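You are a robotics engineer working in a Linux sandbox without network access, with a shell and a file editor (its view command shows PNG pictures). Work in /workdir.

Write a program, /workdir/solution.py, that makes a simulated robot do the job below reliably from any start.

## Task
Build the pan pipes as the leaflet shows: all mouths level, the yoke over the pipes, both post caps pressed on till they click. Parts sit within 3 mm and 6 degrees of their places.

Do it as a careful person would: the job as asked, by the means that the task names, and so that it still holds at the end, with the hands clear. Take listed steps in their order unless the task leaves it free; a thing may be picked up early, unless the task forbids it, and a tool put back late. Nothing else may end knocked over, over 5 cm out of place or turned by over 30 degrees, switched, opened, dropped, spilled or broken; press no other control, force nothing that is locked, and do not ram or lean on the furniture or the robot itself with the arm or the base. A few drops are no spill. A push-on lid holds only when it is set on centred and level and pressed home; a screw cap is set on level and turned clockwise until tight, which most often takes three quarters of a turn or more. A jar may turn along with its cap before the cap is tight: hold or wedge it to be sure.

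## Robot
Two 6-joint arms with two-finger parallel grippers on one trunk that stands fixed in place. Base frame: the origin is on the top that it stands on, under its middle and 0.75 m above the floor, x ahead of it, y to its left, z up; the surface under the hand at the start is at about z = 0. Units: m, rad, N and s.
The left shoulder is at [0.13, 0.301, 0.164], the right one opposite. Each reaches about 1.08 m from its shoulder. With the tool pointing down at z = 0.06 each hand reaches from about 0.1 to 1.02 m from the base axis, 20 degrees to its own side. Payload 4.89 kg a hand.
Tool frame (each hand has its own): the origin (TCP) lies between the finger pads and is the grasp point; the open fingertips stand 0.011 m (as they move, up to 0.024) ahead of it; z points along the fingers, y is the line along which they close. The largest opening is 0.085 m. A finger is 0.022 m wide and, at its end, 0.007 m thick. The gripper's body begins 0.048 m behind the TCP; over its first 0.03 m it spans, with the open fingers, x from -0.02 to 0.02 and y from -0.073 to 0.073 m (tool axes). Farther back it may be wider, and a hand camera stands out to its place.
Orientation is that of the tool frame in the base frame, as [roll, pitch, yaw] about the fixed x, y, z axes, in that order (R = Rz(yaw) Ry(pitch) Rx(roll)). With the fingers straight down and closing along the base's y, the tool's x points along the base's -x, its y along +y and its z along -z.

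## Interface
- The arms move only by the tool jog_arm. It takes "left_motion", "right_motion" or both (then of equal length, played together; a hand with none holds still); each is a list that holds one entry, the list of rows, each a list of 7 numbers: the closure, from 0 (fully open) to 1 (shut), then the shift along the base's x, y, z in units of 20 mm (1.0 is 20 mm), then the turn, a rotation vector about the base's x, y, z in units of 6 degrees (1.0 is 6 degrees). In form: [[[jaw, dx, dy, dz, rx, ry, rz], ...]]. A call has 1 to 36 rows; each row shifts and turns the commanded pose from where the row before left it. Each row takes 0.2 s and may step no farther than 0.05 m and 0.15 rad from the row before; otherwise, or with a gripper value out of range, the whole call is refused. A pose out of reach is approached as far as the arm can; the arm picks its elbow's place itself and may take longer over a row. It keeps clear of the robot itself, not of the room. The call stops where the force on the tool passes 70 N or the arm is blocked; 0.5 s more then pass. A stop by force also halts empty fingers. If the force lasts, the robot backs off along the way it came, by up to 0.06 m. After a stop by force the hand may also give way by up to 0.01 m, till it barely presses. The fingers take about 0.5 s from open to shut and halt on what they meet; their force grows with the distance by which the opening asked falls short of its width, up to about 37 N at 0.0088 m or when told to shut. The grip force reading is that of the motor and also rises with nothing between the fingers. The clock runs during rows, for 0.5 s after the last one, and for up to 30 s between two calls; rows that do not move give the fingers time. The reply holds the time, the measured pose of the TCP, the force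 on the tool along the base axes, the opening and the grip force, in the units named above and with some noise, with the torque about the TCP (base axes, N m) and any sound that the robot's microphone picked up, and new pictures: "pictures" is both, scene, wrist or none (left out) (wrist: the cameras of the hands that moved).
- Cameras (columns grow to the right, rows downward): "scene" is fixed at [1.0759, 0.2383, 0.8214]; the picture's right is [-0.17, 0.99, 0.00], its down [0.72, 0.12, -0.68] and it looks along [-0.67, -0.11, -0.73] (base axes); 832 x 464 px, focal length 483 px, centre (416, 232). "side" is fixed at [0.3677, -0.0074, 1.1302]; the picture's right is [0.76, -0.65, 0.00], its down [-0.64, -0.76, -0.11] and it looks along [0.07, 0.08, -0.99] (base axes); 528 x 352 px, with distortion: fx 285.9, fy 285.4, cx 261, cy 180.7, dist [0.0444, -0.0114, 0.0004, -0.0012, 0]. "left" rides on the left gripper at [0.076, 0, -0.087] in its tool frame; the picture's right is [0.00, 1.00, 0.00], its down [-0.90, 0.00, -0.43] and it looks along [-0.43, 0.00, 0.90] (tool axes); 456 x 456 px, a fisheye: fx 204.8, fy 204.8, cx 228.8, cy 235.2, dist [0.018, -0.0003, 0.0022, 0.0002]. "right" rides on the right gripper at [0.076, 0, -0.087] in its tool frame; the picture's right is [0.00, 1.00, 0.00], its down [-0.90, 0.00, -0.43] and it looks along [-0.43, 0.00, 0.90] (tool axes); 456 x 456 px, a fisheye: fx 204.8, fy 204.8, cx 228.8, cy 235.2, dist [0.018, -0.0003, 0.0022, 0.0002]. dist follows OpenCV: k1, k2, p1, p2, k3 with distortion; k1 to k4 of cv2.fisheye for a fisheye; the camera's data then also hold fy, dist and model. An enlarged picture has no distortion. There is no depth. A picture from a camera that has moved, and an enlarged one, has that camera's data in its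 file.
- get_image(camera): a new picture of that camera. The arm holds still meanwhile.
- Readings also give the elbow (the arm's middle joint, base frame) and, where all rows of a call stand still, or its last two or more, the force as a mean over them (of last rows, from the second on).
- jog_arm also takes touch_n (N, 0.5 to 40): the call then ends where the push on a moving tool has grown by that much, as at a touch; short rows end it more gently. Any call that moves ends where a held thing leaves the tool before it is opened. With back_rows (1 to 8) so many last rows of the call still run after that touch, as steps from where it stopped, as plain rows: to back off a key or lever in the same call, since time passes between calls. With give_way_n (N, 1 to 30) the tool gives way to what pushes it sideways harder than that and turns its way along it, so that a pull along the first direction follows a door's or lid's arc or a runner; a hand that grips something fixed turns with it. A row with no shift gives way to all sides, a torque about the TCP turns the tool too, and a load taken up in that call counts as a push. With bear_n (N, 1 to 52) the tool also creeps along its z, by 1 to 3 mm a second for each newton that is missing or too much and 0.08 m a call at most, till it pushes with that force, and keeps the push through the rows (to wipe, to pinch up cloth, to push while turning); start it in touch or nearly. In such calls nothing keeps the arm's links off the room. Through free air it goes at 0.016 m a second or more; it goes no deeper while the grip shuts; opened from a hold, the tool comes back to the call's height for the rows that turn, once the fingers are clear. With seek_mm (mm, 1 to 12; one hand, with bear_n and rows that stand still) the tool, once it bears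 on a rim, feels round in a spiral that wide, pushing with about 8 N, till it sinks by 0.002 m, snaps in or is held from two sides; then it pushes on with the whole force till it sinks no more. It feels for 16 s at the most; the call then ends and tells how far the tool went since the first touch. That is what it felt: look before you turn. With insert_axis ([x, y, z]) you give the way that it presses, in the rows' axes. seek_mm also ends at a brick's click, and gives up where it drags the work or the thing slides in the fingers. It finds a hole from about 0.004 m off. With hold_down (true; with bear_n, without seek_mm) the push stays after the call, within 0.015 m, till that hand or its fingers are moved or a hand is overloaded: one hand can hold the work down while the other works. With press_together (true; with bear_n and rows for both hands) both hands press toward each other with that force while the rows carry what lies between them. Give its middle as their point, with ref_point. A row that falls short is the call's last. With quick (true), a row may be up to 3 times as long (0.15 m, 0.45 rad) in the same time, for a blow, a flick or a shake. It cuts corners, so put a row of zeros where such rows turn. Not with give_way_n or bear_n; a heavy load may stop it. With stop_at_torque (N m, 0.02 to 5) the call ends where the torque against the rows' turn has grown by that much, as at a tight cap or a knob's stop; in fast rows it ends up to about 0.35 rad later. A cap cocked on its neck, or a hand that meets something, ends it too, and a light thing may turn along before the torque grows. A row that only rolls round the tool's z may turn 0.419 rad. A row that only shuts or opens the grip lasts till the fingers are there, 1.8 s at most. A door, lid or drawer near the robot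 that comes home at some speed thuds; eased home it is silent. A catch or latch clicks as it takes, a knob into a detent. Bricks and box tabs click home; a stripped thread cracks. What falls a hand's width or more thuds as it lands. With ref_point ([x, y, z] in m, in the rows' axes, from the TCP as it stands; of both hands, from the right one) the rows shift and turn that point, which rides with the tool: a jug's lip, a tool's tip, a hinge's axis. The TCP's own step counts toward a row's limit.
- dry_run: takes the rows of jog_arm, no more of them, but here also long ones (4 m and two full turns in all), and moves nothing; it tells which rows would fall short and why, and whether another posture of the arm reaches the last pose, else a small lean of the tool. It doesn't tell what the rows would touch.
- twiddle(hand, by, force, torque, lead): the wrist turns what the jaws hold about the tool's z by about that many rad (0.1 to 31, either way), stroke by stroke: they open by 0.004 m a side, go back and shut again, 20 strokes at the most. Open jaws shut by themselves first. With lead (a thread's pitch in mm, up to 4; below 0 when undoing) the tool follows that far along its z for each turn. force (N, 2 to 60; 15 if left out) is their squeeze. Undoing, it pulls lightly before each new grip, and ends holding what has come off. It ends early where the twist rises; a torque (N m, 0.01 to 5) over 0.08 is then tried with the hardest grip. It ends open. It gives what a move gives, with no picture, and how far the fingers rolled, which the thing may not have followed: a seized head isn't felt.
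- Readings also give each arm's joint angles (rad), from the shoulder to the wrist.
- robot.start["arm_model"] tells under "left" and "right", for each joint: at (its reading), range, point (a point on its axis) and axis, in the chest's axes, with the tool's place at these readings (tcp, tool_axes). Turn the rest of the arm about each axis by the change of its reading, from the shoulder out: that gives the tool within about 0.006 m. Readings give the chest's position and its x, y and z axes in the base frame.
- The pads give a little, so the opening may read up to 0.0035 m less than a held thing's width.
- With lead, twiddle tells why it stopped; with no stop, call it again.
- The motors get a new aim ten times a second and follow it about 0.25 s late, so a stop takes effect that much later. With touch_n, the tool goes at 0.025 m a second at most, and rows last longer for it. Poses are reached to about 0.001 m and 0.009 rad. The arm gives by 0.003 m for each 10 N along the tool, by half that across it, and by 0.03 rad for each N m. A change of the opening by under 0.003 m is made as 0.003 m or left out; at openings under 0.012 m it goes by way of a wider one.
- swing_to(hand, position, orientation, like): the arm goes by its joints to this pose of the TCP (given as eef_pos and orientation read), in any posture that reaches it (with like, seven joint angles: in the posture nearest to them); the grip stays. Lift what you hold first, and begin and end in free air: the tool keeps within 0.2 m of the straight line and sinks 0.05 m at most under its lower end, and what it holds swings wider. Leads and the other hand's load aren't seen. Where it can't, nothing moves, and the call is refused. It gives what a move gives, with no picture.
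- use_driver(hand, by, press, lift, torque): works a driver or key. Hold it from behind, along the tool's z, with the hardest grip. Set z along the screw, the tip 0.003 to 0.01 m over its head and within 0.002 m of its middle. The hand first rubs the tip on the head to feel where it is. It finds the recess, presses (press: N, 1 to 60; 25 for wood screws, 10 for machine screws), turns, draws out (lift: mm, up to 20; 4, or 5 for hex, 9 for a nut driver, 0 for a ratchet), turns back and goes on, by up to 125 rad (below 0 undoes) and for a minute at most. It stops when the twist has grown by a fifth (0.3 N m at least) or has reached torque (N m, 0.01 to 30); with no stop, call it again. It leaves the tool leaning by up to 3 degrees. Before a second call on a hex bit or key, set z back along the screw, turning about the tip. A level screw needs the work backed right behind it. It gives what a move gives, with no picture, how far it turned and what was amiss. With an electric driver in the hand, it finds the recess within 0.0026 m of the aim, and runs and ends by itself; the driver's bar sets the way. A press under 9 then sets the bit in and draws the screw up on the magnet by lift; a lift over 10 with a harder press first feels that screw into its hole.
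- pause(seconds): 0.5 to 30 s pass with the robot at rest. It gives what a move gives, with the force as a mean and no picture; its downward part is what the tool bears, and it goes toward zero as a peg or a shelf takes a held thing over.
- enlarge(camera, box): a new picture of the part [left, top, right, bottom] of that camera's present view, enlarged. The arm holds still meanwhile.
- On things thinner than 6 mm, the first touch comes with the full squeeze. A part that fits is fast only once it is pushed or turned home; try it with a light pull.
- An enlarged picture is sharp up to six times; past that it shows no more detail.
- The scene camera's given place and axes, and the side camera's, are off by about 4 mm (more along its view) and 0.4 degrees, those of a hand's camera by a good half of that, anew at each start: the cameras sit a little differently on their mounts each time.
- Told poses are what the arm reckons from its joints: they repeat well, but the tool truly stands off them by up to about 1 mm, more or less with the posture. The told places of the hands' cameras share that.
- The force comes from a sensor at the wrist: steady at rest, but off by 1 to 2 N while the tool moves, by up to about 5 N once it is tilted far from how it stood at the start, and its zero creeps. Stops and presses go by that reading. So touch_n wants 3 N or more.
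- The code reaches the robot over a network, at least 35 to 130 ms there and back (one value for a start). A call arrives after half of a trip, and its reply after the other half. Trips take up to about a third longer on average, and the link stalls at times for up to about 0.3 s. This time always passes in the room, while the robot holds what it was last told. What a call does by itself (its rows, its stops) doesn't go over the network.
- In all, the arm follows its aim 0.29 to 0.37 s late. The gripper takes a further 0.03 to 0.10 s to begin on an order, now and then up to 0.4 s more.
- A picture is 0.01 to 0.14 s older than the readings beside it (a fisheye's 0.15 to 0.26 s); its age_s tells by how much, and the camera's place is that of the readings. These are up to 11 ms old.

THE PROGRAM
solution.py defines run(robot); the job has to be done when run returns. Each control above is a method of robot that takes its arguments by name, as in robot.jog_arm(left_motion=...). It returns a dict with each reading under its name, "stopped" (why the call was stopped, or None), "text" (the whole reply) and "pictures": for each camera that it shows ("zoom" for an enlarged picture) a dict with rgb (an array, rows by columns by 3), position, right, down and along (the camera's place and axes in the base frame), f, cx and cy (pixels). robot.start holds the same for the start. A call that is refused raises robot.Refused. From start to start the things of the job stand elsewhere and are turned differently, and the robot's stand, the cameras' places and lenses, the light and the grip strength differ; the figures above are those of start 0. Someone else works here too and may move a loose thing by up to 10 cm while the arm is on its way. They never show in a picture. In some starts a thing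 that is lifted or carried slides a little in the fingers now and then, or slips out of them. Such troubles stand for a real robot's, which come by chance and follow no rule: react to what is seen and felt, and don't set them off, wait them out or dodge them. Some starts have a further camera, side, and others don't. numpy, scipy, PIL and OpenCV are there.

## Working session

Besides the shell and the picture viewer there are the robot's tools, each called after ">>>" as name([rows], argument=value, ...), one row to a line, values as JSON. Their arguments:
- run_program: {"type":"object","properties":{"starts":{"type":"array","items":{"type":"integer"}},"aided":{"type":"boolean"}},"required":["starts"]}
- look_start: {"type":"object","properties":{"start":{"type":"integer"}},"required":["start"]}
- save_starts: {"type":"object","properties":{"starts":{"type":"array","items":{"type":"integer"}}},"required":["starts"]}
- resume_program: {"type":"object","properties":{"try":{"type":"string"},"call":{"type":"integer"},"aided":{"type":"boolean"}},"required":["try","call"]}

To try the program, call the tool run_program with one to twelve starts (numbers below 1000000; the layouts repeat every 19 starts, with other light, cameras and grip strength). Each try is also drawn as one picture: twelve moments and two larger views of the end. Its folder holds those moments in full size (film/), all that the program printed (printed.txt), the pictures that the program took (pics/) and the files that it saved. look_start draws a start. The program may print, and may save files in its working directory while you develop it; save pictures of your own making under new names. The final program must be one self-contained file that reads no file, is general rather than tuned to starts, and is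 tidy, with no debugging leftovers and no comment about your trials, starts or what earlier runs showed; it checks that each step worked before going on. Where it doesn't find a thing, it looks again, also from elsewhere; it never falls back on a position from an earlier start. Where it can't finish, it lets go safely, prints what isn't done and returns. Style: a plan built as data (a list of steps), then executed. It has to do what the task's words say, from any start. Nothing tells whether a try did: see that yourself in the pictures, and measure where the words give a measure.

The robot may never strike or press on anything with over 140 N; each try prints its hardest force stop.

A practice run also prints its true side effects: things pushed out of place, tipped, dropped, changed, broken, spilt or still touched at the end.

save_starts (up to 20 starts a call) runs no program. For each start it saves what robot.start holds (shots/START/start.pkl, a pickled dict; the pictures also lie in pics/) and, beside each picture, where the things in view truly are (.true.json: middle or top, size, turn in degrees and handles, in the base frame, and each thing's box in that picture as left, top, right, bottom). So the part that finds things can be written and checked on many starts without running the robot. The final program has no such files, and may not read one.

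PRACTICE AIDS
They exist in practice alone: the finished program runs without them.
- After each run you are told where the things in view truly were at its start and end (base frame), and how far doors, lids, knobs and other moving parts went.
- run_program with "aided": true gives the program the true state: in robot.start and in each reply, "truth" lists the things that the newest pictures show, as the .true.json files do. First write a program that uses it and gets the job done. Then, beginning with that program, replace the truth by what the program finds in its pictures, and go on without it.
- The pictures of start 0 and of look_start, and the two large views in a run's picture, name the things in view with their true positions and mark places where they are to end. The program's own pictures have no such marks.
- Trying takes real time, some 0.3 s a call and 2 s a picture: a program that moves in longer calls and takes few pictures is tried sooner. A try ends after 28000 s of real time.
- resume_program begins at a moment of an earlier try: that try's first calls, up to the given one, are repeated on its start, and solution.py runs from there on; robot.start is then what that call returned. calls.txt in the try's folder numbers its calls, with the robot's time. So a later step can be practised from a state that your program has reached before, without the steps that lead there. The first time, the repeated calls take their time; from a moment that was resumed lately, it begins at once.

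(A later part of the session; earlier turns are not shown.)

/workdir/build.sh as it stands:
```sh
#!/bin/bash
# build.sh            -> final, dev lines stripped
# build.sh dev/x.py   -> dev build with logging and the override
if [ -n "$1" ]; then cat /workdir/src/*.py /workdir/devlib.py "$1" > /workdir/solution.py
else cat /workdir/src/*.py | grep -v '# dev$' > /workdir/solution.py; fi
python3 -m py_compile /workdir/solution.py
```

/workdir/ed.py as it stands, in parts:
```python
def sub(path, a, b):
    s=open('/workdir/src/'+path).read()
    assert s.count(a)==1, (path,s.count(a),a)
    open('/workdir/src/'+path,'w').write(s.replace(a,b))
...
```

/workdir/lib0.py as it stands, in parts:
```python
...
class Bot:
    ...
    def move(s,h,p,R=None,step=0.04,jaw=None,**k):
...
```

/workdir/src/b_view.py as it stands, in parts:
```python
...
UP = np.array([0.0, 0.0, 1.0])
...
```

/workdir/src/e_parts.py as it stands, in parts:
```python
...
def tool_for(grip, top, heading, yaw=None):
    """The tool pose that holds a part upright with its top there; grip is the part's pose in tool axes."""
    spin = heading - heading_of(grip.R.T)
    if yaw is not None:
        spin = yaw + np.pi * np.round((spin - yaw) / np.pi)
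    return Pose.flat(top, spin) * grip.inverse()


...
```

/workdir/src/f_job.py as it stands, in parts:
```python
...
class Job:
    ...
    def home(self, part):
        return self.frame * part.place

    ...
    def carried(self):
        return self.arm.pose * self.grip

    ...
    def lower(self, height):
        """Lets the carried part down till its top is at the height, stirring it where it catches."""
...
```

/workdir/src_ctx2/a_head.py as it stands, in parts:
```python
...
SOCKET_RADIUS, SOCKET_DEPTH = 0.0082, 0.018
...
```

```bash
cd /workdir && cat src/e_parts.py src/g_run.py devlib.py dev/t2.py dev/t6.py
```

```text
# ---------------------------------------------------------------- the parts' shapes

def block(low, high, spacing=0.005):
    """Points that fill a box."""
    axes = [np.linspace(a, b, 2 + int(abs(b - a) / spacing)) for a, b in zip(low, high)]
    return np.stack(np.meshgrid(*axes), -1).reshape(-1, 3)


def column(radius, low, high, centre=(0, 0, 0)):
    return lathe([(radius, z) for z in np.linspace(low, high, 2 + int((high - low) / 0.005))], centre, 12)


def frame_body():
    steps = [block((x - PITCH / 2, -STEP_HALF, 0), (x + PITCH / 2, STEP_HALF, z)) for x, _, z in RIMS]
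    posts = [column(POST_RADIUS, 0, PIN_TOP, (x, 0, 0)) for x in (-POST_X, POST_X)]
    return np.vstack([block((*-FRAME_HALF, 0), (*FRAME_HALF, FRAME_PLATE)), *steps, *posts])


def over_steps(points, eye):
    """Which points of the frame no higher step hides from the eye (frame axes)."""
    rays = points[:, None] + np.linspace(0.002, 0.12, 60)[:, None] * unit(eye - points)[:, None]
    step = np.round(rays[..., 0] / PITCH).astype(int) + 4
    inside = (step >= 0) & (step < 9) & (abs(rays[..., 1]) < STEP_HALF + 0.001)
    return ~(inside & (rays[..., 2] < RIMS[np.clip(step, 0, 8), 2] + 0.001)).any(1)


def hole_outlines(view, pose, layer, middle, radius, depth):
    """What shows of a hole's bottom: the parts of its upper and lower edge that lie within the other."""
    eye, ends = pose.inverse()(view.camera.p), (middle, middle - UP * depth)
    edges = [loop(view, pose, layer, ring(radius, end), hole=True) for end in ends]
    return [edge.only(np.linalg.norm(at_height(eye, edge.points, other[2]) - other, axis=1) < radius - 0.0003)
            for edge, other in zip(edges, ends[::-1])]


def socket_outline(view, frame, index):
    rim = loop(view, frame, "light", ring(SOCKET_RADIUS, RIMS[index]), hole=True)
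    return rim.only(over_steps(rim.points, frame.inverse()(view.camera.p)))


def pin_outline(view, frame, end, yoked):
    profile = [(PIN_RADIUS, SHOULDER + 0.001 + yoked * 0.004), (PIN_RADIUS, PIN_TOP - 0.0007), (PIN_RADIUS - 0.0007, PIN_TOP)]
    return silhouette(view, frame, "gold", lathe(profile, (end * POST_X, 0, 0), 24), 0.0005)


def mouth_outline(view, pose, middle=(0, 0, 0)):
    return loop(view, pose, "light", ring(BORE_RADIUS, middle), hole=True)


class Part:
    """A part of the kit, with its place in the frame's axes and its pose while it is not fitted there.

    WIDTH is what the fingers close on, GAPE how far they open, BITE how far down they take it.
    """

    def __init__(self, name, height, place):
        self.name, self.height, self.foot, self.place = name, height, -UP * height, Pose(place)
        self.pose, self.released, self.fitted = None, False, False

    def grasp(self, floor, heading, tilt, aside):
        """The tool pose that takes the part so far aside of the fingertips' middle, away from the camera."""
        axes, tip = tool_axes(heading, tilt), self.pose.p - UP * self.BITE
        tip[2] = max(tip[2], floor + 0.002 + (0.011 - aside) * np.sin(tilt))
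        return Pose(tip - axes @ (-aside, 0, FINGERTIP), axes)

    def headings(self):
        return np.radians(np.arange(15, 350, 7.5))


class Pipe(Part):
    WIDTH, GAPE, BITE = 2 * PIPE_RADIUS, 0.038, 0.036
    DOUBT_IN_HAND = [0.003, 0.003, 0.003, 0.03, 0.03, 0]
    SINKS, SWINGS = (0, 0.006, 0.012, 0.018, -0.006), (0, 0.05, -0.05, 0.1, -0.1)

    def __init__(self, index):
        super().__init__(f"{NOTES[index]} pipe", LENGTHS[index], (SOCKET_X[index], 0, MOUTH_LEVEL))
        self.body = column(PIPE_RADIUS, -self.height, 0)

    def spot(self, arm, reach):
        view = arm.zoom(self.pose.p, reach + 0.01)
        seen = spot_mouth(view, self.pose.p, reach)
        if seen is None or abs(seen[2] - self.pose.p[2]) > 0.004:
            return None
        return Pose(at_height(view.camera.p, seen, self.pose.p[2]))

    def look_in_hand(self, arm, pose):
        top, bottom = arm.zoom(pose.p, 0.018), arm.zoom(pose([self.foot, self.foot + UP * 0.03]), 0.025)
        tube = lathe([(PIPE_RADIUS - 0.001, -self.height), (PIPE_RADIUS, 0.001 - self.height), (PIPE_RADIUS, 0)])

        def outlines(pose):
            side = silhouette(bottom, pose, "gold", tube)
            return [mouth_outline(top, pose), side.only(side.points[:, 2] < 0.04 - self.height)]

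        return outlines


class Yoke(Part):
    WIDTH, GAPE, BITE = 2 * YOKE_HALF[1], 0.046, 0.018
    DOUBT_IN_HAND = [0.004, 0.001, 0.002, 0.001, 0.004, 0.01]
    SINKS, SWINGS = (0, 0.005), (0, 0.05, -0.05, 0.1, -0.1)

    def __init__(self):
        super().__init__("yoke", YOKE_THICK, (0, 0, SHOULDER + YOKE_THICK))
        self.body = block((*-YOKE_HALF, -YOKE_THICK), (*YOKE_HALF, 0))

    def headings(self):
        return (self.pose.yaw + np.array([0, np.pi])) % (2 * np.pi)

    def outlines(self, view, pose):
        layer = "light red"
        holes = [(x, YOKE_HOLE) for x in SOCKET_X] + [(x, PIN_HOLE) for x in (-POST_X, POST_X)]
        return [silhouette(view, pose, layer, YOKE_CORNERS, 0.003)] + [
            edge for x, radius in holes for edge in hole_outlines(view, pose, layer, np.array([x, 0, 0]), radius, YOKE_THICK)]

    def look(self, arm, pose, margin):
        """Outlines of the half that lies on the camera's side."""
        end = np.sign(pose.R[:, 0] @ arm.pose.R[:, 0])
        view = arm.zoom(pose([(end * 0.035, 0, 0), (end * YOKE_HALF[0], 0, 0)]), margin)
        return lambda pose: [edge.only(end * edge.points[:, 0] > 0.02) for edge in self.outlines(view, pose)]

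    def spot(self, arm, reach):
        outlines = self.look(arm, self.pose, 0.025)
        reaches = [r for r in (0.006, 0.004, 0.002, 0.001, 0.0007) if r < reach / 2]
        pose, share = fit_pose(self.pose, outlines, [0.005, 0.005, 0.003, 0, 0.01, 0.03], reaches)
        print("  yoke", pose.p * 1000, np.degrees(pose.yaw), np.degrees(pose.lean), round(share, 2))  # dev
        return pose if share > 0.4 else None

    def look_in_hand(self, arm, pose):
        return self.look(arm, pose, 0.025)


class Cap(Part):
    WIDTH, GAPE, BITE = 2 * CAP_RADIUS, 0.032, 0.0125
    DOUBT_IN_HAND = [0.0007, 0.0007, 0.002, 0, 0, 0]
    SINKS, SWINGS = (0,), (0,)
    SHAPE = lathe([(CAP_RADIUS, -CAP_HEIGHT), (CAP_RADIUS, -0.0055), (0.0077, -0.0035), (0.0069, -0.0019),
                   (0.0057, -0.0008), (0.004, -0.0003), (0.001, 0)])

    def __init__(self, end):
        super().__init__("post cap", CAP_HEIGHT, (end * POST_X, 0, SHOULDER + YOKE_THICK + CAP_HEIGHT))
        self.body, self.clicked = column(CAP_RADIUS, -CAP_HEIGHT, 0), False

    def spot(self, arm, reach):
        view = arm.zoom(self.pose([(0, 0, 0), self.foot]), reach + 0.014)
        shifts = Grid(Pose(), (reach, reach), 0.0005).points.reshape(-1, 1, 3)
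        edge = silhouette(view, self.pose, "brass", self.SHAPE)
        pixels = view.project(self.pose(edge.points) + shifts)
        step = edge.normals * 0.0006 * view.focal / np.linalg.norm(self.pose.p - view.camera.p)
        falls = np.clip(view.sample("brass", pixels - step) - view.sample("brass", pixels + step), 0, 0.1)
        pose, share = fit_pose(self.pose.shifted(shifts[falls.sum(1).argmax(), 0]),
                               lambda pose: [silhouette(view, pose, "brass", self.SHAPE)],
                               [0.001, 0.001, 0, 0, 0, 0], (0.001, 0.0007), snug=0.0006)
        print("  cap", pose.p * 1000, round(falls.mean(1).max() * 10, 2), round(share, 2))  # dev
        return pose if share > 0.5 and falls.mean(1).max() > 0.065 else None

    def look_in_hand(self, arm, pose):
        view = arm.zoom(pose([(0, 0, 0), self.foot]), 0.018)

        def outlines(pose):
            edge = silhouette(view, pose, "brass", self.SHAPE, 0.0005)
            between_pads = abs((pose(edge.points) - pose.p) @ arm.pose.R[:, 1]) < 0.0065
            return [edge.only(between_pads & (edge.points[:, 2] < 0.001 - CAP_HEIGHT))]

        return outlines


def spot_mouth(view, guess, reach):
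    """Where the view shows a pipe's mouth near the guess; None if it doesn't."""
    places = Grid(Pose(guess), (reach, reach), 0.001).points.reshape(-1, 3) + UP * guess[2]
    scores = mouth_score([view], places, 0.0045)
    pose, share = fit_pose(Pose(places[scores.argmax()]), lambda pose: [mouth_outline(view, pose)],
                           [0.006, 0.006, 0.006, 0, 0, 0])
    print("  spot", (at_height(view.camera.p, pose.p, guess[2]) - guess) * 1000, round((pose.p - guess)[2] * 1000, 1), round(scores.max(), 2), round(share, 2))  # dev
    return pose.p if scores.max() > 0.15 and share > 0.6 else None


def tool_for(grip, top, heading, yaw=None):
    """The tool pose that holds a part upright with its top there; grip is the part's pose in tool axes."""
    spin = heading - heading_of(grip.R.T)
    if yaw is not None:
        spin = yaw + np.pi * np.round((spin - yaw) / np.pi)
    return Pose.flat(top, spin) * grip.inverse()


def hand_boxes(gape):
    """Boxes (low, high) round the hand, in tool axes, for fingers that stand so far apart."""
    half = gape / 2
    fingers = [((-0.011, s * half, -0.016), (0.011, s * (half + 0.008), 0.023)) for s in (-1, 1)]
    links = [((-0.014, s * half, -0.048), (0.014, s * (half + 0.030), -0.014)) for s in (-1, 1)]
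    rest = [((-0.02, -0.066, -0.085), (0.02, 0.066, -0.04)), ((-0.04, -0.04, -0.24), (0.04, 0.04, -0.07)),
            ((-0.054, -0.025, -0.118), (0.097, 0.025, -0.08))]
    return [(np.minimum(a, b), np.maximum(a, b)) for a, b in fingers + links + rest]


def clearance(tool, gape, obstacles):
    """How near the hand comes to the obstacles' points, up to 0.03 m."""
    points = tool.inverse()(obstacles)
    points = points[(abs(points - (0.02, 0, -0.11)) < (0.11, 0.1, 0.17)).all(1)]
    return min(np.linalg.norm(np.maximum(np.maximum(low - points, points - high), 0), axis=1).min(initial=0.03)
               for low, high in hand_boxes(gape))


# ---------------------------------------------------------------- the plan

ATTEMPTS = 5

PLAN = [
    ("find the board", Job.locate_board),
    ("find the frame and the parts", Job.locate_kit),
    *[(f"set in the {note} pipe", Job.fit_pipe, index) for index, note in enumerate(NOTES)],
    ("lay the yoke over the pipes", Job.fit_yoke),
    ("put on the first cap", Job.fit_cap, -1),
    ("press the first cap till it clicks", Job.press_cap, -1),
    ("put on the second cap", Job.fit_cap, 1),
    ("press the second cap till it clicks", Job.press_cap, 1),
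    ("lift the hand clear", Job.withdraw),
]


def perform(job, name, action, *arguments):
    """Carries out one step, looking round anew after each failure; tells whether it worked."""
    for attempt in range(ATTEMPTS):
        try:
            if attempt:
                job.recover()
            action(job, *arguments)
            return True
        except (Trouble, job.robot.Refused) as trouble:
            print(f"Trying to {name}: {trouble}.")
    return False


def run(robot):
    job = Job(robot)
    for number, step in enumerate(PLAN):
        if not perform(job, *step):
            try:
                job.let_go()
            except (Trouble, robot.Refused) as trouble:
                print(f"Letting go: {trouble}.")
            print("Not done:", "; ".join(name for name, *_ in PLAN[number:]))
            return
    print("The pan pipes are built.")

import pickle, builtins
def print(*a):
    with open('log.txt','a') as f: builtins.print(*a,file=f)
np.set_printoptions(suppress=True,precision=1,linewidth=200)
def keep(name,views): pickle.dump([v.picture for v in views],open(name+'.pkl','wb'))
ATTEMPTS = 3
RESUME = None
def run(robot):
    import traceback
    job=Job.__new__(Job); first=0
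    class P(pickle.Pickler):
        def persistent_id(s,o):
            if o is robot: return 'robot'
            if isinstance(o,type) and o.__name__ in globals() and globals()[o.__name__] is o and o.__module__==Job.__module__: return o.__name__
        def reducer_override(s,o):
            if type(o).__module__==Job.__module__ and not isinstance(o,type): return (object.__new__,(type(o),),o.__dict__)
            return NotImplemented
    class U(pickle.Unpickler):
        def persistent_load(s,k): return robot if k=='robot' else globals()[k]
    if RESUME:
        first=RESUME[1]; job.__dict__.update(U(open(f'/workdir/runs/{RESUME[0]}/state{first}.pkl','rb')).load())
    else: job.__init__(robot)
    try:
        for n,step in list(enumerate(PLAN))[first:]:
            try:
                P(open(f'state{n}.pkl','wb')).dump(dict(job.__dict__))
            except Exception as e: print('nostate',repr(e))
            print("STEP",n,step[0],job.arms[0].readings['time'])
            if not perform(job,*step):
                print("GAVE UP"); job.let_go(); return
        print("DONE", job.arms[0].readings['time'])
    except Exception:
        print(traceback.format_exc())
def run(robot):
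    import traceback
    job=Job(robot); job.locate_board(); job.locate_kit(); arm=job.arm
    rng=np.random.default_rng(int(robot.start['pictures']['left']['rgb'].sum()))
    def drop(part,goal,heading):
        job.take(part,heading); h=job.cruise()
        poses=arm.path(arm.arch(tool_for(job.grip,goal,heading),h),sweep=True)
        n=rng.integers(3,len(poses)+3); poses+= [poses[-1]]*6
        rows=arm.rows(poses[:n+3])[:36]
        for r in rows[n-1:]: r[0]=0.6 if part is not job.yoke else .4
        arm.readings.update(robot.jog_arm(left_motion=[rows])); arm.aim=poses[len(rows)-1]; arm.holding=False; job.held=None; arm.jaw=rows[-1][0]
        print('DROP',part.name,n,len(poses)-6,poses[min(n,len(poses)-1)].p*1000); part.pose=None
        arm.move(Pose([*arm.aim.p[:2],max(.26,arm.aim.p[2])],arm.aim.R))
    def attempt(f,*a):
        try: f(*a)
        except Trouble as t: print('T',t); job.held=None; arm.holding=False; arm.set_opening(.04); arm.move(Pose([*arm.aim.p[:2],max(.26,arm.aim.p[2])],arm.aim.R))
    for e in ENDS: attempt(drop,job.caps[e],job.home(job.caps[e]).p+UP*.03,job.outward(e))
    for i,p in enumerate(job.pipes):
        if rng.random()<.6: attempt(drop,p,job.home(p).p+UP*(p.height+.015),job.outward(1))
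        else: attempt(job.fit_pipe,i)
    attempt(drop,job.yoke,job.frame((0,0,.22)),heading_of(tool_axes(job.outward(-1 if job.board.p[1]>.28 else 1))))
    arm.jaw=0
    T={}
    def note(r):
        for t in r.get('truth',[]) if isinstance(r.get('truth'),list) else r.get('truth',{}).get('things',[]):
            T[(t['name'],tuple(np.round(t['centre'],2)))]=t
    V=job.survey(); note(robot.get_image(camera='scene')); 
    for y in (-.25,.25):
        arm.travel(arm.camera_over(job.board.p+(0,y,0),.33,np.pi),.3); note(robot.get_image(camera='left'))
    Z=[]
    for t in list(T.values()):
        if not(t['name'].endswith(' pipe') or t['name'] in('post cap','pipe yoke')): continue
        print(t['name'],np.array(t['centre'])*1000,t['yaw'],t['tilt'],t['size'])
        c=np.array(t['centre']); 
        if c[2]<-.1 or (t['name'].endswith(' pipe') and t['tilt']<5) or 'yoke' in t['name']: continue
        half=max(t['size'])/2; zs=[]
        for a in np.radians(t['yaw']+np.array([0,90,180,270])):
            g=arm.camera_over(c+(half+.12)*np.array([np.cos(a),np.sin(a),0]),.26,np.pi)
            if arm.solve(g) is None or arm.objection(*arm.arch(g,.26)): continue
            arm.travel(g,.26); zs.append(arm.zoom(c,half+.015).picture)
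        Z.append((t,zs))
    pickle.dump((list(T.values()),Z,[v.picture for v in V],arm.lens.error,arm.lens.gain,job.board.p,job.board.R,job.frame.p,job.frame.R,job.stands,[p.fitted for p in job.pipes]),open('drops.pkl','wb'))
```

```bash
cd /workdir && sed -n 1,260p src/f_job.py
```

```text
# ---------------------------------------------------------------- the job

SAFE_HEIGHT = 0.26
TWIST = 0.06 * np.array([1, 2, 1, 0, -1, -2, -1, 0])
TILTS = np.radians([0, 15, 22, 30, 38, 45])
ENDS = (-1, 1)
SKIM, SLIDE = BOARD_TOP - 0.0015, 0.032


class Job:
    """What is known of the room, and the steps that build the pan pipes."""

    def __init__(self, robot):
        self.robot, readings = robot, dict(robot.start)
        self.arms = [Arm(robot, side, readings) for side in ("left", "right")]
        self.arm, self.board, self.frame, self.held, self.grip = self.arms[0], None, None, None, None
        self.pipes, self.yoke, self.caps = [Pipe(i) for i in range(len(NOTES))], Yoke(), {end: Cap(end) for end in ENDS}
        self.parts = [*self.pipes, self.yoke, *self.caps.values()]
        self.stands, self.surveys = np.zeros((0, 3)), 0

    def home(self, part):
        return self.frame * part.place

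    def outward(self, end):
        """The heading from the frame's middle toward that end."""
        return (self.frame.yaw + (end < 0) * np.pi) % (2 * np.pi)

    def obstacles(self, but=None):
        poses = {part: self.home(part) if part.fitted else part.pose for part in self.parts if part is not but}
        return np.vstack([self.stands, self.frame(frame_body())]
                         + [pose(part.body) for part, pose in poses.items() if pose is not None])

    def cruise(self):
        """The height at which the hand, and what it holds, passes over everything."""
        hang = 0 if self.held is None else self.arm.pose.p[2] - self.carried()(self.held.foot)[2]
        return max(SAFE_HEIGHT, MOUTH_LEVEL + 0.015 + hang)

    # -- getting to know the room

    def locate_board(self):
        views = [View(picture, Lens()) for picture in self.robot.start["pictures"].values()]
        self.board = find_board(views)
        for arm in self.arms:
            if self.board is None:
                arm.travel(Pose((0.42, 0.7 * arm.base[1], 0.37), tool_axes(np.pi)), 0.37)
                views.append(arm.look())
                self.board = find_board(views[-2:])
        if self.board is None:
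            raise Trouble("the board with the kit is not to be seen")
        self.arm, idle = sorted(self.arms, key=lambda arm: np.linalg.norm(arm.base - self.board.p))
        idle.travel(Pose(idle.base + (0.2, 0.5 * np.sign(idle.base[1]), 0.33), tool_axes(np.pi)), 0.33)

    def survey(self):
        """Pictures of the whole board from a zigzag of stations, which are other ones each time."""
        shift, height = 0.05 * np.sin(2 * self.surveys), max(0.28, self.cruise())
        stations = [self.board((x + shift, 0, 0)) + (0.075 * ((k + self.surveys) % 2), 0, 0)
                    for k, x in enumerate(np.linspace(-0.36, 0.36, 7))]
        if np.linalg.norm(stations[0] - self.arm.pose.p) > np.linalg.norm(stations[-1] - self.arm.pose.p):
            stations.reverse()
        self.surveys, views = self.surveys + 1, []
        for station in stations:
            self.arm.travel(self.arm.camera_over(station, height, np.pi), height)
            views.append(self.arm.look())
        keep(f"survey{self.surveys}", views)  # dev
        return views

    def place_frame(self, views):
        frame = find_frame(views, self.board, any(part.fitted for part in self.parts), self.frame and self.frame.yaw)
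        if frame is None:
            raise Trouble("the frame is not to be seen")
        self.frame = frame

    def locate_kit(self):
        """Finds the frame and the parts that are not fitted yet."""
        views = self.survey()
        if not self.arm.lens.calibrated:
            balance(views, self.board)
            self.place_frame(views)
            mouth = find_pipes(views, self.board, self.frame, LENGTHS)[0]
            if mouth is None:
                raise Trouble("the longest pipe is not to be seen")
            self.calibrate(mouth, floor_at(self.board, mouth) + LENGTHS[0])
            self.board = fit_board(views, self.board)
            print("board", self.board.p * 1000, np.degrees(self.board.yaw))  # dev
        self.place_frame(views)
        self.measure_frame()
        if self.held is None:
            for part in self.parts:
                if part.released and not part.fitted:
                    self.look_again(part)
            self.place_parts(views)

    def place_parts(self, views):
        loose = [part for part in self.parts if not part.fitted]
        pipes, caps = ([part for part in loose if isinstance(part, kind)] for kind in (Pipe, Cap))
        for part in loose:
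            part.pose = None
        holder = block((-HOLDER_HALF, -HOLDER_HALF, 0), (HOLDER_HALF, HOLDER_HALF, HOLDER_TOP))
        sleeper = block((-0.006, -0.022, -YOKE_REST), (0.006, 0.022, -YOKE_THICK))
        stands = [self.stands]
        for pipe, mouth in zip(pipes, pipes and find_pipes(views, self.board, self.frame, [p.height for p in pipes])):
            if mouth is not None:
                pipe.pose = Pose([*mouth[:2], floor_at(self.board, mouth) + pipe.height])
                stands.append(Pose.flat(mouth * [1, 1, 0], self.board.yaw)(holder))
        if self.yoke in loose:
            self.yoke.pose = find_yoke(views, self.board, self.frame)
            if self.yoke.pose is not None:
                stands += [self.yoke.pose(sleeper + (x, 0, 0)) for x in (-0.095, 0.095)]
        self.stands = np.vstack(stands)
        for cap, top in zip(caps, find_caps(views, self.board, self.obstacles())):
            cap.pose = Pose(top)

    def calibrate(self, mouth, height):
        """Learns how the camera sits on the hand, by looking at one pipe's mouth from many sides."""
        arm, lens = self.arm, self.arm.lens
        mouth, sights = np.array([*mouth[:2], height]), []

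        def solve():
            def misses(x):
                lens.error = x[:6]
                spread = [(view.project([*x[6:], height]) - pixel) / view.focal * np.linalg.norm(view.told.p - mouth)
                          for view, pixel in sights]
                return np.r_[np.concatenate(spread) / 0.0003, x[:3] / 0.004, x[3:6] / 0.005]

            fit = least_squares(misses, np.r_[lens.error, mouth[:2]], x_scale=0.001, loss="soft_l1", f_scale=2.0)
            mouth[:2] = fit.x[6:]
            return np.abs(misses(fit.x)[:-6]) * 0.0003

        for heading, rise, ahead, aside in ((180, 0.06, 0.04, 0), (180, 0.16, 0.07, 0.06), (90, 0.16, 0, -0.06),
                                            (90, 0.05, 0.08, 0), (180, 0.05, 0, -0.04), (270, 0.17, 0.08, -0.06),
                                            (270, 0.16, 0, 0.05), (270, 0.05, 0.08, 0.04), (270, 0.05, 0, 0)):
            axes = tool_axes(np.radians(heading))
            goal = Pose(mouth + UP * rise - axes @ (ahead, aside, 0), axes)
            if arm.solve(goal) is None or arm.objection(*arm.arch(goal, height + 0.05)):
                continue
            arm.travel(goal, height + 0.05)
            view = arm.zoom(mouth, 0.03)
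            seen = spot_mouth(view, mouth, 0.02)
            if seen is not None:
                sights.append((view, view.project(seen)))
                misses = solve()
        keep("calib", [v for v, _ in sights])  # dev
        if sights: print("calib", len(sights), lens.error * 1000, misses * 1000, mouth * 1000)  # dev
        if len(sights) < 6 or np.median(misses) > 0.0005:
            lens.error = np.zeros(6)
            raise Trouble("the camera could not be calibrated")
        lens.calibrated = True

    def frame_outlines(self, view, frame, sockets, ends):
        """The edges of these sockets and pins, or of the pipes' mouths where the sockets are filled."""
        return [pin_outline(view, frame, end, self.yoke.fitted) for end in ends if not self.caps[end].fitted] + [
            mouth_outline(view, frame, self.pipes[i].place.p) if self.pipes[i].fitted else socket_outline(view, frame, i)
            for i in sockets]

    def measure_frame(self):
        arm, height, heading, views = self.arm, self.cruise(), self.outward(1), []
        marks = np.array([pipe.place.p if pipe.fitted else rim for pipe, rim in zip(self.pipes, RIMS)])
        for end, aside in ((-1, 0.04), (-1, -0.04), (1, -0.04), (1, 0.04)):
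            arm.travel(arm.camera_over(self.frame((0.07 * end, aside, 0)), height, heading), height)
            points = [(end * POST_X, 0, PIN_TOP), *marks[[4 + end * i for i in (1, 2, 3, 4)]]]
            views.append((end, arm.zoom(self.frame(points), 0.016)))

        def outlines(sockets):
            return lambda frame: [edge for end, view in views for edge in self.frame_outlines(
                view, frame, [i for i in sockets if end * (i - 4) > 0], [end])]

        keep(f"frame{self.surveys}", [v for _, v in views])  # dev
        filled = [i for i, pipe in enumerate(self.pipes) if pipe.fitted]
        frame, _ = fit_pose(self.frame, outlines(filled), [0.01, 0.01, 0, 0, 0, 0.05], (0.007, 0.005, 0.003, 0.002, 0.001))
        frame, share = fit_pose(frame, outlines(range(9)), [0.002, 0.002, 0, 0, 0, 0.01], (0.001, 0.0007), snug=0.0006)
        print("frame", frame.p * 1000, np.degrees(frame.yaw), round(share, 2))  # dev
        if share < 0.5:
            raise Trouble("the frame could not be measured")
        self.frame = frame

    def sight_frame(self, sockets, ends):
        """Corrects the frame's place by how these sockets and pins show from where the hand is."""
        view = self.arm.zoom(self.frame([*RIMS[sockets], *[(end * POST_X, 0, PIN_TOP) for end in ends]]), 0.016)
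        frame, share = fit_pose(self.frame, lambda f: self.frame_outlines(view, f, sockets, ends),
                                [0.002, 0.002, 0, 0, 0, 0], (0.0012, 0.0009, 0.0007))
        print("  frame", (frame.p - self.frame.p) * 1000, round(share, 2))  # dev
        if share < 0.35:
            raise Trouble("the frame is not where it was")
        self.frame = frame

    # -- taking and carrying

    def grasps(self, part, headings, tilts, floor):
        """The tool poses round the part that stay above the floor and touch nothing else, each with its cost."""
        obstacles = self.obstacles(part)
        if floor == 0:
            rims = [rectangle(BOARD_HALF - inset, BOARD_TOP, 0.003) for inset in np.arange(0, 0.05, 0.003)]
            obstacles = np.vstack([obstacles, self.board(np.vstack([rectangle(BOARD_HALF, 0.004, 0.003), *rims]))])
        obstacles = obstacles[np.linalg.norm((obstacles - part.pose.p)[:, :2], axis=1) < 0.25]
        for heading, tilt in itertools.product(headings, tilts):
            asides = (0.005, 0.007, 0.009) if tilt else (0, 0.003, -0.003, 0.006, -0.006)
            for rank, aside in enumerate([0.011] if floor == SKIM else asides):
                tool = part.grasp(floor, heading, tilt, aside)
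                room = clearance(tool, part.GAPE, obstacles)
                if room > 0.0005:
                    yield 0.5 * (tilt > 0) + tilt + 0.05 * rank + 0.001 / room, heading, tilt, tool
                if room > 0.01:
                    break

    def attainable(self, tool, obstacles, height):
        """Whether the arm gets to the pose by way of the height, its wrist clear of the obstacles."""
        angles = self.arm.solve(tool)
        return (angles is not None and obstacles.query(self.arm.links(angles))[0].min() > WRIST_RADIUS
                and not self.arm.objection(*self.arm.arch(tool, height)))

    def spot(self, part, reach):
        """Corrects the part's pose by a close look; returns how far it was off."""
        seen = part.spot(self.arm, reach)
        if seen is None:
            raise Trouble(f"the {part.name} is not where it was")
        moved, part.pose = np.linalg.norm(seen.p - part.pose.p), seen
        return moved

    def straddle(self, part, wanted, floor):
        """Brings the open fingers round the part, as upright and as near the wanted heading as may be.

        Returns False, without a move, where the arm can't get there.
        """
        arm, obstacles = self.arm, cKDTree(self.obstacles(part))
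        options = self.grasps(part, part.headings(), TILTS, floor)
        for _, heading, tilt, goal in sorted(options, key=lambda o: o[0] + 0.1 * abs(wrap(o[1] - wanted))):
            if self.attainable(goal, obstacles, SAFE_HEIGHT):
                break
        else:
            return False
        print(" grasp", part.name, round(np.degrees(heading)), round(np.degrees(tilt)), round(_, 2), floor * 1000)  # dev
        arm.jaw = 1 - part.GAPE / OPENING
        arm.travel(goal.shifted(UP * (part.BITE + 0.02)), SAFE_HEIGHT)
        self.spot(part, 0.02)
        options = list(self.grasps(part, [min(part.headings(), key=lambda h: abs(wrap(h - heading)))], [tilt], floor))
        if not options:
            raise Trouble(f"there is no room to take the {part.name}")
        goal = min(options, key=lambda option: option[0])[-1]
        arm.move(goal.shifted(UP * (part.BITE + 0.004)))
        arm.move(goal, touch_n=8)
        if self.spot(part, 0.005) > 0.003:
            raise Trouble(f"the {part.name} has moved")
        return True

    def slide_clear(self, part):
        """Pushes a part that leaves no room for a finger beside the board's edge away from that edge."""
        arm = self.arm
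        inward = arm.base - part.pose.p
        if floor_at(self.board, part.pose.p) or not self.straddle(part, np.arctan2(inward[1], inward[0]), SKIM):
            raise Trouble(f"the {part.name} is out of reach")
        way = max((arm.aim.R[:, 1] * (sign, sign, 0) for sign in (-1, 1)),
                  key=lambda way: (abs(self.board.inverse()(part.pose.p + 0.01 * way)[:2]) - BOARD_HALF).max())
        arm.move(arm.aim.shifted(way * (SLIDE + (part.GAPE - part.WIDTH) / 2)), step=0.004, touch_n=8)
        part.pose = part.pose.shifted(way * SLIDE)
        arm.move(arm.aim.shifted(-way * 0.005), arm.aim.shifted(UP * 0.03 - way * 0.005))
        self.spot(part, 0.02)

    def take(self, part, wanted):
        arm = self.arm
        if self.held is part:
```

```bash
cd /workdir && sed -n 260,500p src/f_job.py; cat dev.py ed.py summ.sh; ls runs runs/025*
```

```text
        if self.held is part:
            return
        if part.pose is None:
            raise Trouble(f"the {part.name} is not to be seen")
        if not self.straddle(part, wanted, floor_at(self.board, part.pose.p)):
            self.slide_clear(part)
            if not self.straddle(part, wanted, 0.0):
                raise Trouble(f"the {part.name} is out of reach")
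        arm.set_opening(0)
        print(" width", arm.width, arm.read("grip_force"), arm.read("contact_force"))  # dev
        if abs(arm.width - part.WIDTH) > 0.004:
            raise Trouble(f"the {part.name} is not in the fingers")
        arm.holding, self.held, self.grip = True, part, arm.pose.inverse() * part.pose

    def carried(self):
        return self.arm.pose * self.grip

    def measure_held(self):
        """Finds how the part sits in the fingers; it may have sunk or swung there."""
        arm, part, expected = self.arm, self.held, self.carried()
        outlines, best = part.look_in_hand(arm, expected), (0.0, None)
        for sink, swing in itertools.product(part.SINKS, part.SWINGS):
            start = arm.pose * Pose(R=turn([0, swing, 0])) * self.grip
            fitted, share = fit_pose(start.shifted(-UP * sink), outlines, part.DOUBT_IN_HAND, (0.005, 0.003, 0.002, 0.001, 0.0007))
            best = max(best, (share, fitted), key=lambda result: result[0])
            if share > 0.72:
                break
        share, fitted = best
        fitted = fitted or expected  # dev
        change = expected.inverse() * fitted  # dev
        self.count = getattr(self, "count", 0) + 1  # dev
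        pickle.dump(({id(o.view): o.view.picture for o in outlines(fitted)}, fitted.p, fitted.R, arm.lens.error, arm.lens.gain, part.name), open(f"held{self.count}.pkl", "wb"))  # dev
        print(" held", self.count, change.p * 1000, turn_of(change.R) * 1000, (change(part.foot) - part.foot) * 1000, round(share, 2), arm.width, sink, swing)  # dev
        if share < 0.45:
            raise Trouble(f"the {part.name} can't be made out in the fingers")
        self.grip = arm.pose.inverse() * fitted

    def release(self, pose, opening, rise):
        self.held.pose, self.held = pose, None
        self.arm.set_opening(opening)
        self.arm.move(self.arm.aim.shifted(UP * rise))

    def confirm(self, part):
        """Looks whether the part sits in its place; else it counts as loose and lost from sight."""
        part.pose = self.home(part)
        part.fitted = part.spot(self.arm, 0.006) is not None
        part.pose = None
        return part.fitted

    def release_home(self, opening, rise):
        part = self.held
        self.release(self.home(part), opening, rise)
        part.released = True
        if not self.confirm(part):
            raise Trouble(f"the {part.name} does not sit in its place")

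    def look_again(self, part):
        """Looks once more, from above, for a part that was let go at its place."""
        arm, height = self.arm, self.cruise()
        arm.travel(arm.camera_over(self.home(part).p - 0.05 * self.frame.R[:, 0], height, self.outward(1)), height)
        part.released = self.confirm(part)

    def line_up(self, top, heading, yaw=None):
        """Brings the carried part's top to the place, making up for the arm's own small miss."""
        arm = self.arm
        arm.move(tool_for(self.grip, top, heading, yaw))
        for _ in range(2):
            miss = (top + self.held.foot - self.carried()(self.held.foot)) * [1, 1, 0]
            print(" miss", miss * 1000)  # dev
            if np.linalg.norm(miss) < 0.0006:
                break
            arm.move(arm.aim.shifted(miss))

    def lower(self, height):
        """Lets the carried part down till its top is at the height, stirring it where it catches."""
        arm = self.arm
        line = arm.aim
        for radius in (0, 0.001, 0.0015, 0.002):
            if radius:
                start = Pose([*line.p[:2], arm.aim.p[2]], line.R)
                reply = arm.follow([start.shifted(d) for d in np.tile(ring(radius, n=6), (2, 1))] + [start],
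                                   bear_n=3, insert_axis=[0, 0, -1])
                print(" stir", self.carried().p * 1000, reply["stopped"], arm.read("contact_force"))  # dev
            if self.carried().p[2] > height + 0.0015:
                reply = arm.follow(arm.path([arm.aim.shifted(UP * (height - 0.001 - self.carried().p[2]))], 0.003), touch_n=3)
                print(" lower", self.carried().p * 1000, str(reply["stopped"])[:20], arm.read("contact_force"), arm.read("wrist_torque") * 100)  # dev
            if self.carried().p[2] < height + 0.0015:
                return True
        return False

    def twist_in(self, height):
        """Bears on the carried pipe and twists it to and fro while it sinks; True if its mouth gets to the height."""
        arm, axes, before = self.arm, self.arm.aim.R, np.inf
        while height + 0.0015 < self.carried().p[2] < before - 0.004:
            before = self.carried().p[2]
            reply = arm.follow([Pose(arm.aim.p, turn(UP * a) @ axes) for a in np.tile(TWIST, 3)], bear_n=4, insert_axis=[0, 0, -1])
            print(" after", self.carried()(self.held.foot) * 1000, round((self.carried().p[2] - height) * 1000, 1), reply["stopped"], arm.read("contact_force"))  # dev
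        return self.carried().p[2] < height + 0.0025

    def set_down(self):
        """Stands the carried part on the nearest roomy place of the board, carrying it as low as may be."""
        arm, part, points = self.arm, self.held, self.obstacles(self.held)
        obstacles, heading = cKDTree(points), heading_of(arm.pose.R)
        places = Grid(self.board, BOARD_HALF - 0.03, 0.02).points.reshape(-1, 3)
        places = places[np.linalg.norm(places - arm.base, axis=1) > 0.29]
        cramp = np.maximum(0.05 - cKDTree(points[:, :2]).query(places[:, :2])[0], 0)
        for place in places[np.argsort(np.linalg.norm(places - arm.pose.p, axis=1) + 20 * cramp)]:
            top = place + UP * (BOARD_TOP + part.height)
            goal, upright = tool_for(self.grip, top, heading), Pose(top + UP * (FINGERTIP - part.BITE), tool_axes(heading))
            if all(clearance(tool, part.GAPE, points) > 0.01 and self.attainable(tool, obstacles, self.cruise())
                   for tool in (goal, upright)):
                break
        else:
            raise Trouble(f"there is no free place for the {part.name}")
        for height in (*np.arange(goal.p[2] + 0.02, self.cruise(), 0.03), self.cruise()):
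            way = arm.arch(goal, height)
            poses = arm.route(*way[:2], 0.015, 0.1, sweep=True)
            if not arm.objection(*way) and all(
                    clearance(pose, part.WIDTH, points) > 0.008
                    and obstacles.query((pose * self.grip)(part.body))[0].min() > 0.008 for pose in poses):
                break
        print(" set down", top * 1000, height)  # dev
        arm.travel(goal.shifted(UP * 0.012), height)
        arm.follow(arm.path([goal.shifted(-UP * 0.003)], 0.002), touch_n=4)
        print(" down", self.carried().p * 1000, arm.read("contact_force"))  # dev
        self.release(Pose([*self.carried().p[:2], top[2]]), part.GAPE, 0.04)

    # -- building

    def fit_pipe(self, index):
        arm, pipe, heading = self.arm, self.pipes[index], self.outward(1)
        if pipe.fitted:
            return
        self.take(pipe, heading)
        height = self.cruise()
        arm.travel(tool_for(self.grip, self.home(pipe).p + UP * (pipe.height + 0.015), heading), height)
        self.measure_held()
        for _ in range(3):
            home = self.home(pipe).p
            arm.move(tool_for(self.grip, [*home[:2], self.carried().p[2]], heading),
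                     tool_for(self.grip, home + UP * (SOCKET_DEPTH + 0.02), heading), step=0.02)
            self.measure_held()
            self.sight_frame(list(range(index + 1, 9))[:3], [1] * (index > 5))
            self.line_up(self.home(pipe).p + UP * (SOCKET_DEPTH + 0.002), heading)
            if self.twist_in(MOUTH_LEVEL):
                return self.release_home(0.03, 0.055)
        raise Trouble(f"the {pipe.name} did not go in")

    def fit_yoke(self):
        arm, yoke = self.arm, self.yoke
        if yoke.fitted:
            return
        self.take(yoke, self.outward(1))
        end = min(ENDS, key=lambda end: abs(self.outward(end) - heading_of(arm.pose.R)))
        heading, over_pipes = self.outward(end), np.array([0, 0, MOUTH_LEVEL + YOKE_THICK + 0.003])
        arm.move(arm.aim.shifted(UP * 0.04))
        self.measure_held()
        beside = np.array([0, 0.035 * np.sign(self.frame.inverse()(arm.pose.p)[1]), 0.012])
        arm.travel(tool_for(self.grip, self.frame(over_pipes + beside), heading, self.frame.yaw), SAFE_HEIGHT)
        self.sight_frame([], [end])
        arm.move(tool_for(self.grip, self.frame(over_pipes + UP * 0.012), heading, self.frame.yaw))
        self.measure_held()
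        self.line_up(self.frame(over_pipes), heading, self.frame.yaw)
        if not self.lower(yoke.place.p[2]):
            raise Trouble("the yoke did not go over the pipes")
        self.release_home(yoke.GAPE, 0.07)

    def fit_cap(self, end):
        arm, cap, heading = self.arm, self.caps[end], self.outward(end)
        if cap.fitted:
            return
        self.take(cap, heading)
        if self.grip.lean < np.pi - 0.1:
            self.set_down()
            self.take(cap, heading)
        over_pin, clicks = PIN_TOP + CAP_HEIGHT + 0.002, arm.clicks
        for height in (SAFE_HEIGHT, 0, 0):
            arm.travel(tool_for(self.grip, [*self.home(cap).p[:2], over_pin + 0.02], heading), height)
            self.measure_held()
            self.sight_frame([], [end])
            self.line_up([*self.home(cap).p[:2], over_pin], heading)
            if self.lower(cap.place.p[2] + 0.003):
                arm.follow([arm.aim] * 8, bear_n=8, insert_axis=[0, 0, -1])
                print(" seated", (self.carried().p - self.home(cap).p) * 1000, arm.read("contact_force"))  # dev
                cap.clicked = arm.clicks > clicks
                return self.release_home(cap.GAPE, 0.03)
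            # The cap stands on the pin's top, which tells how high it sits in the fingers.
            self.grip = arm.pose.inverse() * self.carried().shifted(UP * (PIN_TOP - self.carried()(cap.foot)[2]))
            arm.move(arm.aim.shifted(UP * 0.01))
        raise Trouble("the cap did not go onto its post")

    def press_cap(self, end):
        """Presses on the cap with the shut fingertips, ever harder, till it clicks or has sunk by the click's way."""
        arm, cap = self.arm, self.caps[end]
        self.fit_cap(end)
        if cap.clicked:
            return
        above = Pose(self.home(cap).p + UP * (FINGERTIP + 0.03), tool_axes(self.outward(end)))
        arm.jaw, clicks, heights = 1.0, arm.clicks, []
        arm.travel(above, SAFE_HEIGHT)
        arm.move(above.shifted(-UP * 0.022))
        for force in (10, 25, 38, 52, 10):
            arm.follow([arm.aim] * 8, bear_n=force)
            heights.append(arm.pose.p[2])
            print(" press", force, (arm.pose.p - UP * FINGERTIP - self.home(cap).p) * 1000, arm.read("contact_force"))  # dev
            if arm.clicks > clicks:
                break
        cap.clicked = arm.clicks > clicks or heights[0] - heights[-1] > 0.0009
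        arm.move(above)
        arm.set_opening(cap.GAPE)
        if not (self.confirm(cap) and cap.clicked):
            raise Trouble("the cap did not click")

    def withdraw(self):
        """Lifts the empty hand well clear of the work."""
        arm = self.arm
        arm.move(Pose([*arm.aim.p[:2], max(arm.aim.p[2], SAFE_HEIGHT + 0.06)], arm.aim.R))
        arm.set_opening(OPENING)

    # -- when a step fails

    def recover(self):
        """Backs out upward and looks the whole board over again."""
        arm = self.arm
        if not arm.holding:
            self.held = None
            arm.set_opening(max(arm.width, 0.03))
        arm.move(Pose([*arm.aim.p[:2], max(arm.aim.p[2], self.cruise())], arm.aim.R))
        if self.held is None:
            arm.jaw = 0.0
        if self.arm.lens.calibrated:
            self.locate_kit()

    def let_go(self):
        if self.arm.holding:
            self.set_down()
        self.withdraw()


import itertools, pickle, glob, json, sys
import cv2, numpy as np
from scipy import ndimage
from scipy.optimize import least_squares, linear_sum_assignment
from scipy.spatial import cKDTree
from scipy.spatial.transform import Rotation
from mont import mont
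np.set_printoptions(suppress=True,precision=2,linewidth=160)
def load(f): return pickle.load(open(f,'rb'))
for _f in sorted(glob.glob('/workdir/src/*.py')): exec(compile(open(_f).read(),_f,'exec'))
def draw(view,pose,outs,scale=2,im=None):
    if im is None: im=cv2.resize(view.picture['rgb'][:,:,::-1].copy(),None,fx=scale,fy=scale,interpolation=cv2.INTER_CUBIC)
    for o in outs:
        if o.view is view:
            for u in (view.project(pose(o.points))+0.5)*scale-0.5:
                if abs(u).max()<5000: cv2.circle(im,tuple(int(v) for v in np.round(u)),1 if scale>1 else 0,(0,255,0),-1)
    return im
Y0={0:.06,2:.26}
for s in (3,4,11,18):Y0[s]=.11
for s in (5,6,8,10,13,14,16):Y0[s]=.16
for s in (1,7,9,12,15,17):Y0[s]=.31
def pic(f):
    d=json.load(open(f.replace('.png','.json'))); d['rgb']=cv2.imread(f)[:,:,::-1].copy(); return d
def keep(*a): pass
def state(d,n):
    class U(pickle.Unpickler):
        def persistent_load(s,k): return None if k=='robot' else globals()[k]
    job=Job.__new__(Job); job.__dict__.update(U(open(f'/workdir/runs/{d}/state{n}.pkl','rb')).load()); return job
def sub(path, a, b):
    s=open('/workdir/src/'+path).read()
    assert s.count(a)==1, (path,s.count(a),a)
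    open('/workdir/src/'+path,'w').write(s.replace(a,b))
def between(path, a, b, new):
    s=open('/workdir/src/'+path).read()
    i=s.index(a); j=s.index(b,i) if b else len(s)
    open('/workdir/src/'+path,'w').write(s[:i]+new+s[j:])
#!/bin/bash
# summ.sh runs/NNN_* : troubles and outliers
for d in "$@"; do echo "== $d"; python3 - "$d" <<'PY'
import sys,re
L=open(sys.argv[1]+'/log.txt').read().split('\n')
step=''
for l in L:
    if l.startswith('STEP'): step=l.split()[1]
    show=any(k in l for k in ('Trying','GAVE','DONE','Trace','Error','SLIP','thud','set down','stir','Letting'))
    nums=[float(x) for x in re.findall(r'-?\d+\.?\d*(?:e-?\d+)?',l)]
    if l.startswith(' held'):
        v=nums[1:]
        if max(map(abs,v[6:9]))>2.5 or v[9]<0.72: show=True
    if l.startswith('  frame') and (max(map(abs,nums[:2]))>1 or nums[3]<0.55): show=True
    if l.startswith(' grasp') and nums[1]>0: show=True; l=l[:60]
    if l.startswith(' after') and nums[3]>2.5: show=True
    if l.startswith('frame') and nums[-1]<0.7: show=True
    if show: print(step,l[:170])
PY
done
runs:
002_start18
003_start18
004_start18
005_start18
006_start18
007_start18
008_start18
009_start18
010_start0
010_start12
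010_start13
010_start4
011_start0
011_start12
012_start12
013_start12
014_start12
015_start0
015_start12
016_start0
017_start20
017_start21
017_start22
017_start23
018_start0
019_start0
020_start12
021_start12
022_start29
022_start31
022_start32
022_start33
022_start37
022_start39
023_start12
024_start24
024_start25
024_start26
024_start27
024_start28
024_start30
024_start34
024_start50
025_start16
025_start2
025_start3
025_start9

runs/025_start16:
calib.pkl
calls.txt
drops.pkl
film.png
frame1.pkl
held1.pkl
held2.pkl
held3.pkl
held4.pkl
held5.pkl
held6.pkl
held7.pkl
held8.pkl
log.txt
printed.txt
solution.py
survey1.pkl
survey2.pkl

runs/025_start2:
calib.pkl
calls.txt
drops.pkl
film.png
frame1.pkl
held1.pkl
held2.pkl
held3.pkl
held4.pkl
held5.pkl
held6.pkl
log.txt
printed.txt
solution.py
survey1.pkl
survey2.pkl

runs/025_start3:
calib.pkl
calls.txt
drops.pkl
film.png
frame1.pkl
held1.pkl
held2.pkl
held3.pkl
held4.pkl
held5.pkl
held6.pkl
log.txt
printed.txt
solution.py
survey1.pkl
survey2.pkl

runs/025_start9:
calib.pkl
calls.txt
drops.pkl
film.png
frame1.pkl
held1.pkl
held10.pkl
held2.pkl
held3.pkl
held4.pkl
held5.pkl
held6.pkl
held7.pkl
held8.pkl
held9.pkl
log.txt
printed.txt
solution.py
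survey1.pkl
survey2.pkl
```

```bash
cd /workdir && cp -r src src_ctx4 && python3 - <<'E'
from ed import *
sub('f_job.py','''till its top is at the height, stirring''','''till its top is about at the height, stirring''')
sub('f_job.py','''            if self.carried().p[2] < height + 0.0015:
                return True''','''            if self.carried().p[2] < height + 0.0045:
                return True''')
sub('f_job.py','self.lower(cap.place.p[2] + 0.003)','self.lower(cap.place.p[2])')
sub('f_job.py','''            arm.move(tool_for(self.grip, [*home[:2], self.carried().p[2]], heading),
                     tool_for(self.grip, home + UP * (SOCKET_DEPTH + 0.02), heading), step=0.02)
''','''            arm.move(tool_for(self.grip, [*home[:2], self.carried().p[2]], heading),
                     tool_for(self.grip, home + UP * (SOCKET_DEPTH + 0.02), heading), step=0.02, touch_n=8)
''')
E
./build.sh dev/t2.py
```

```text
(no output)
```

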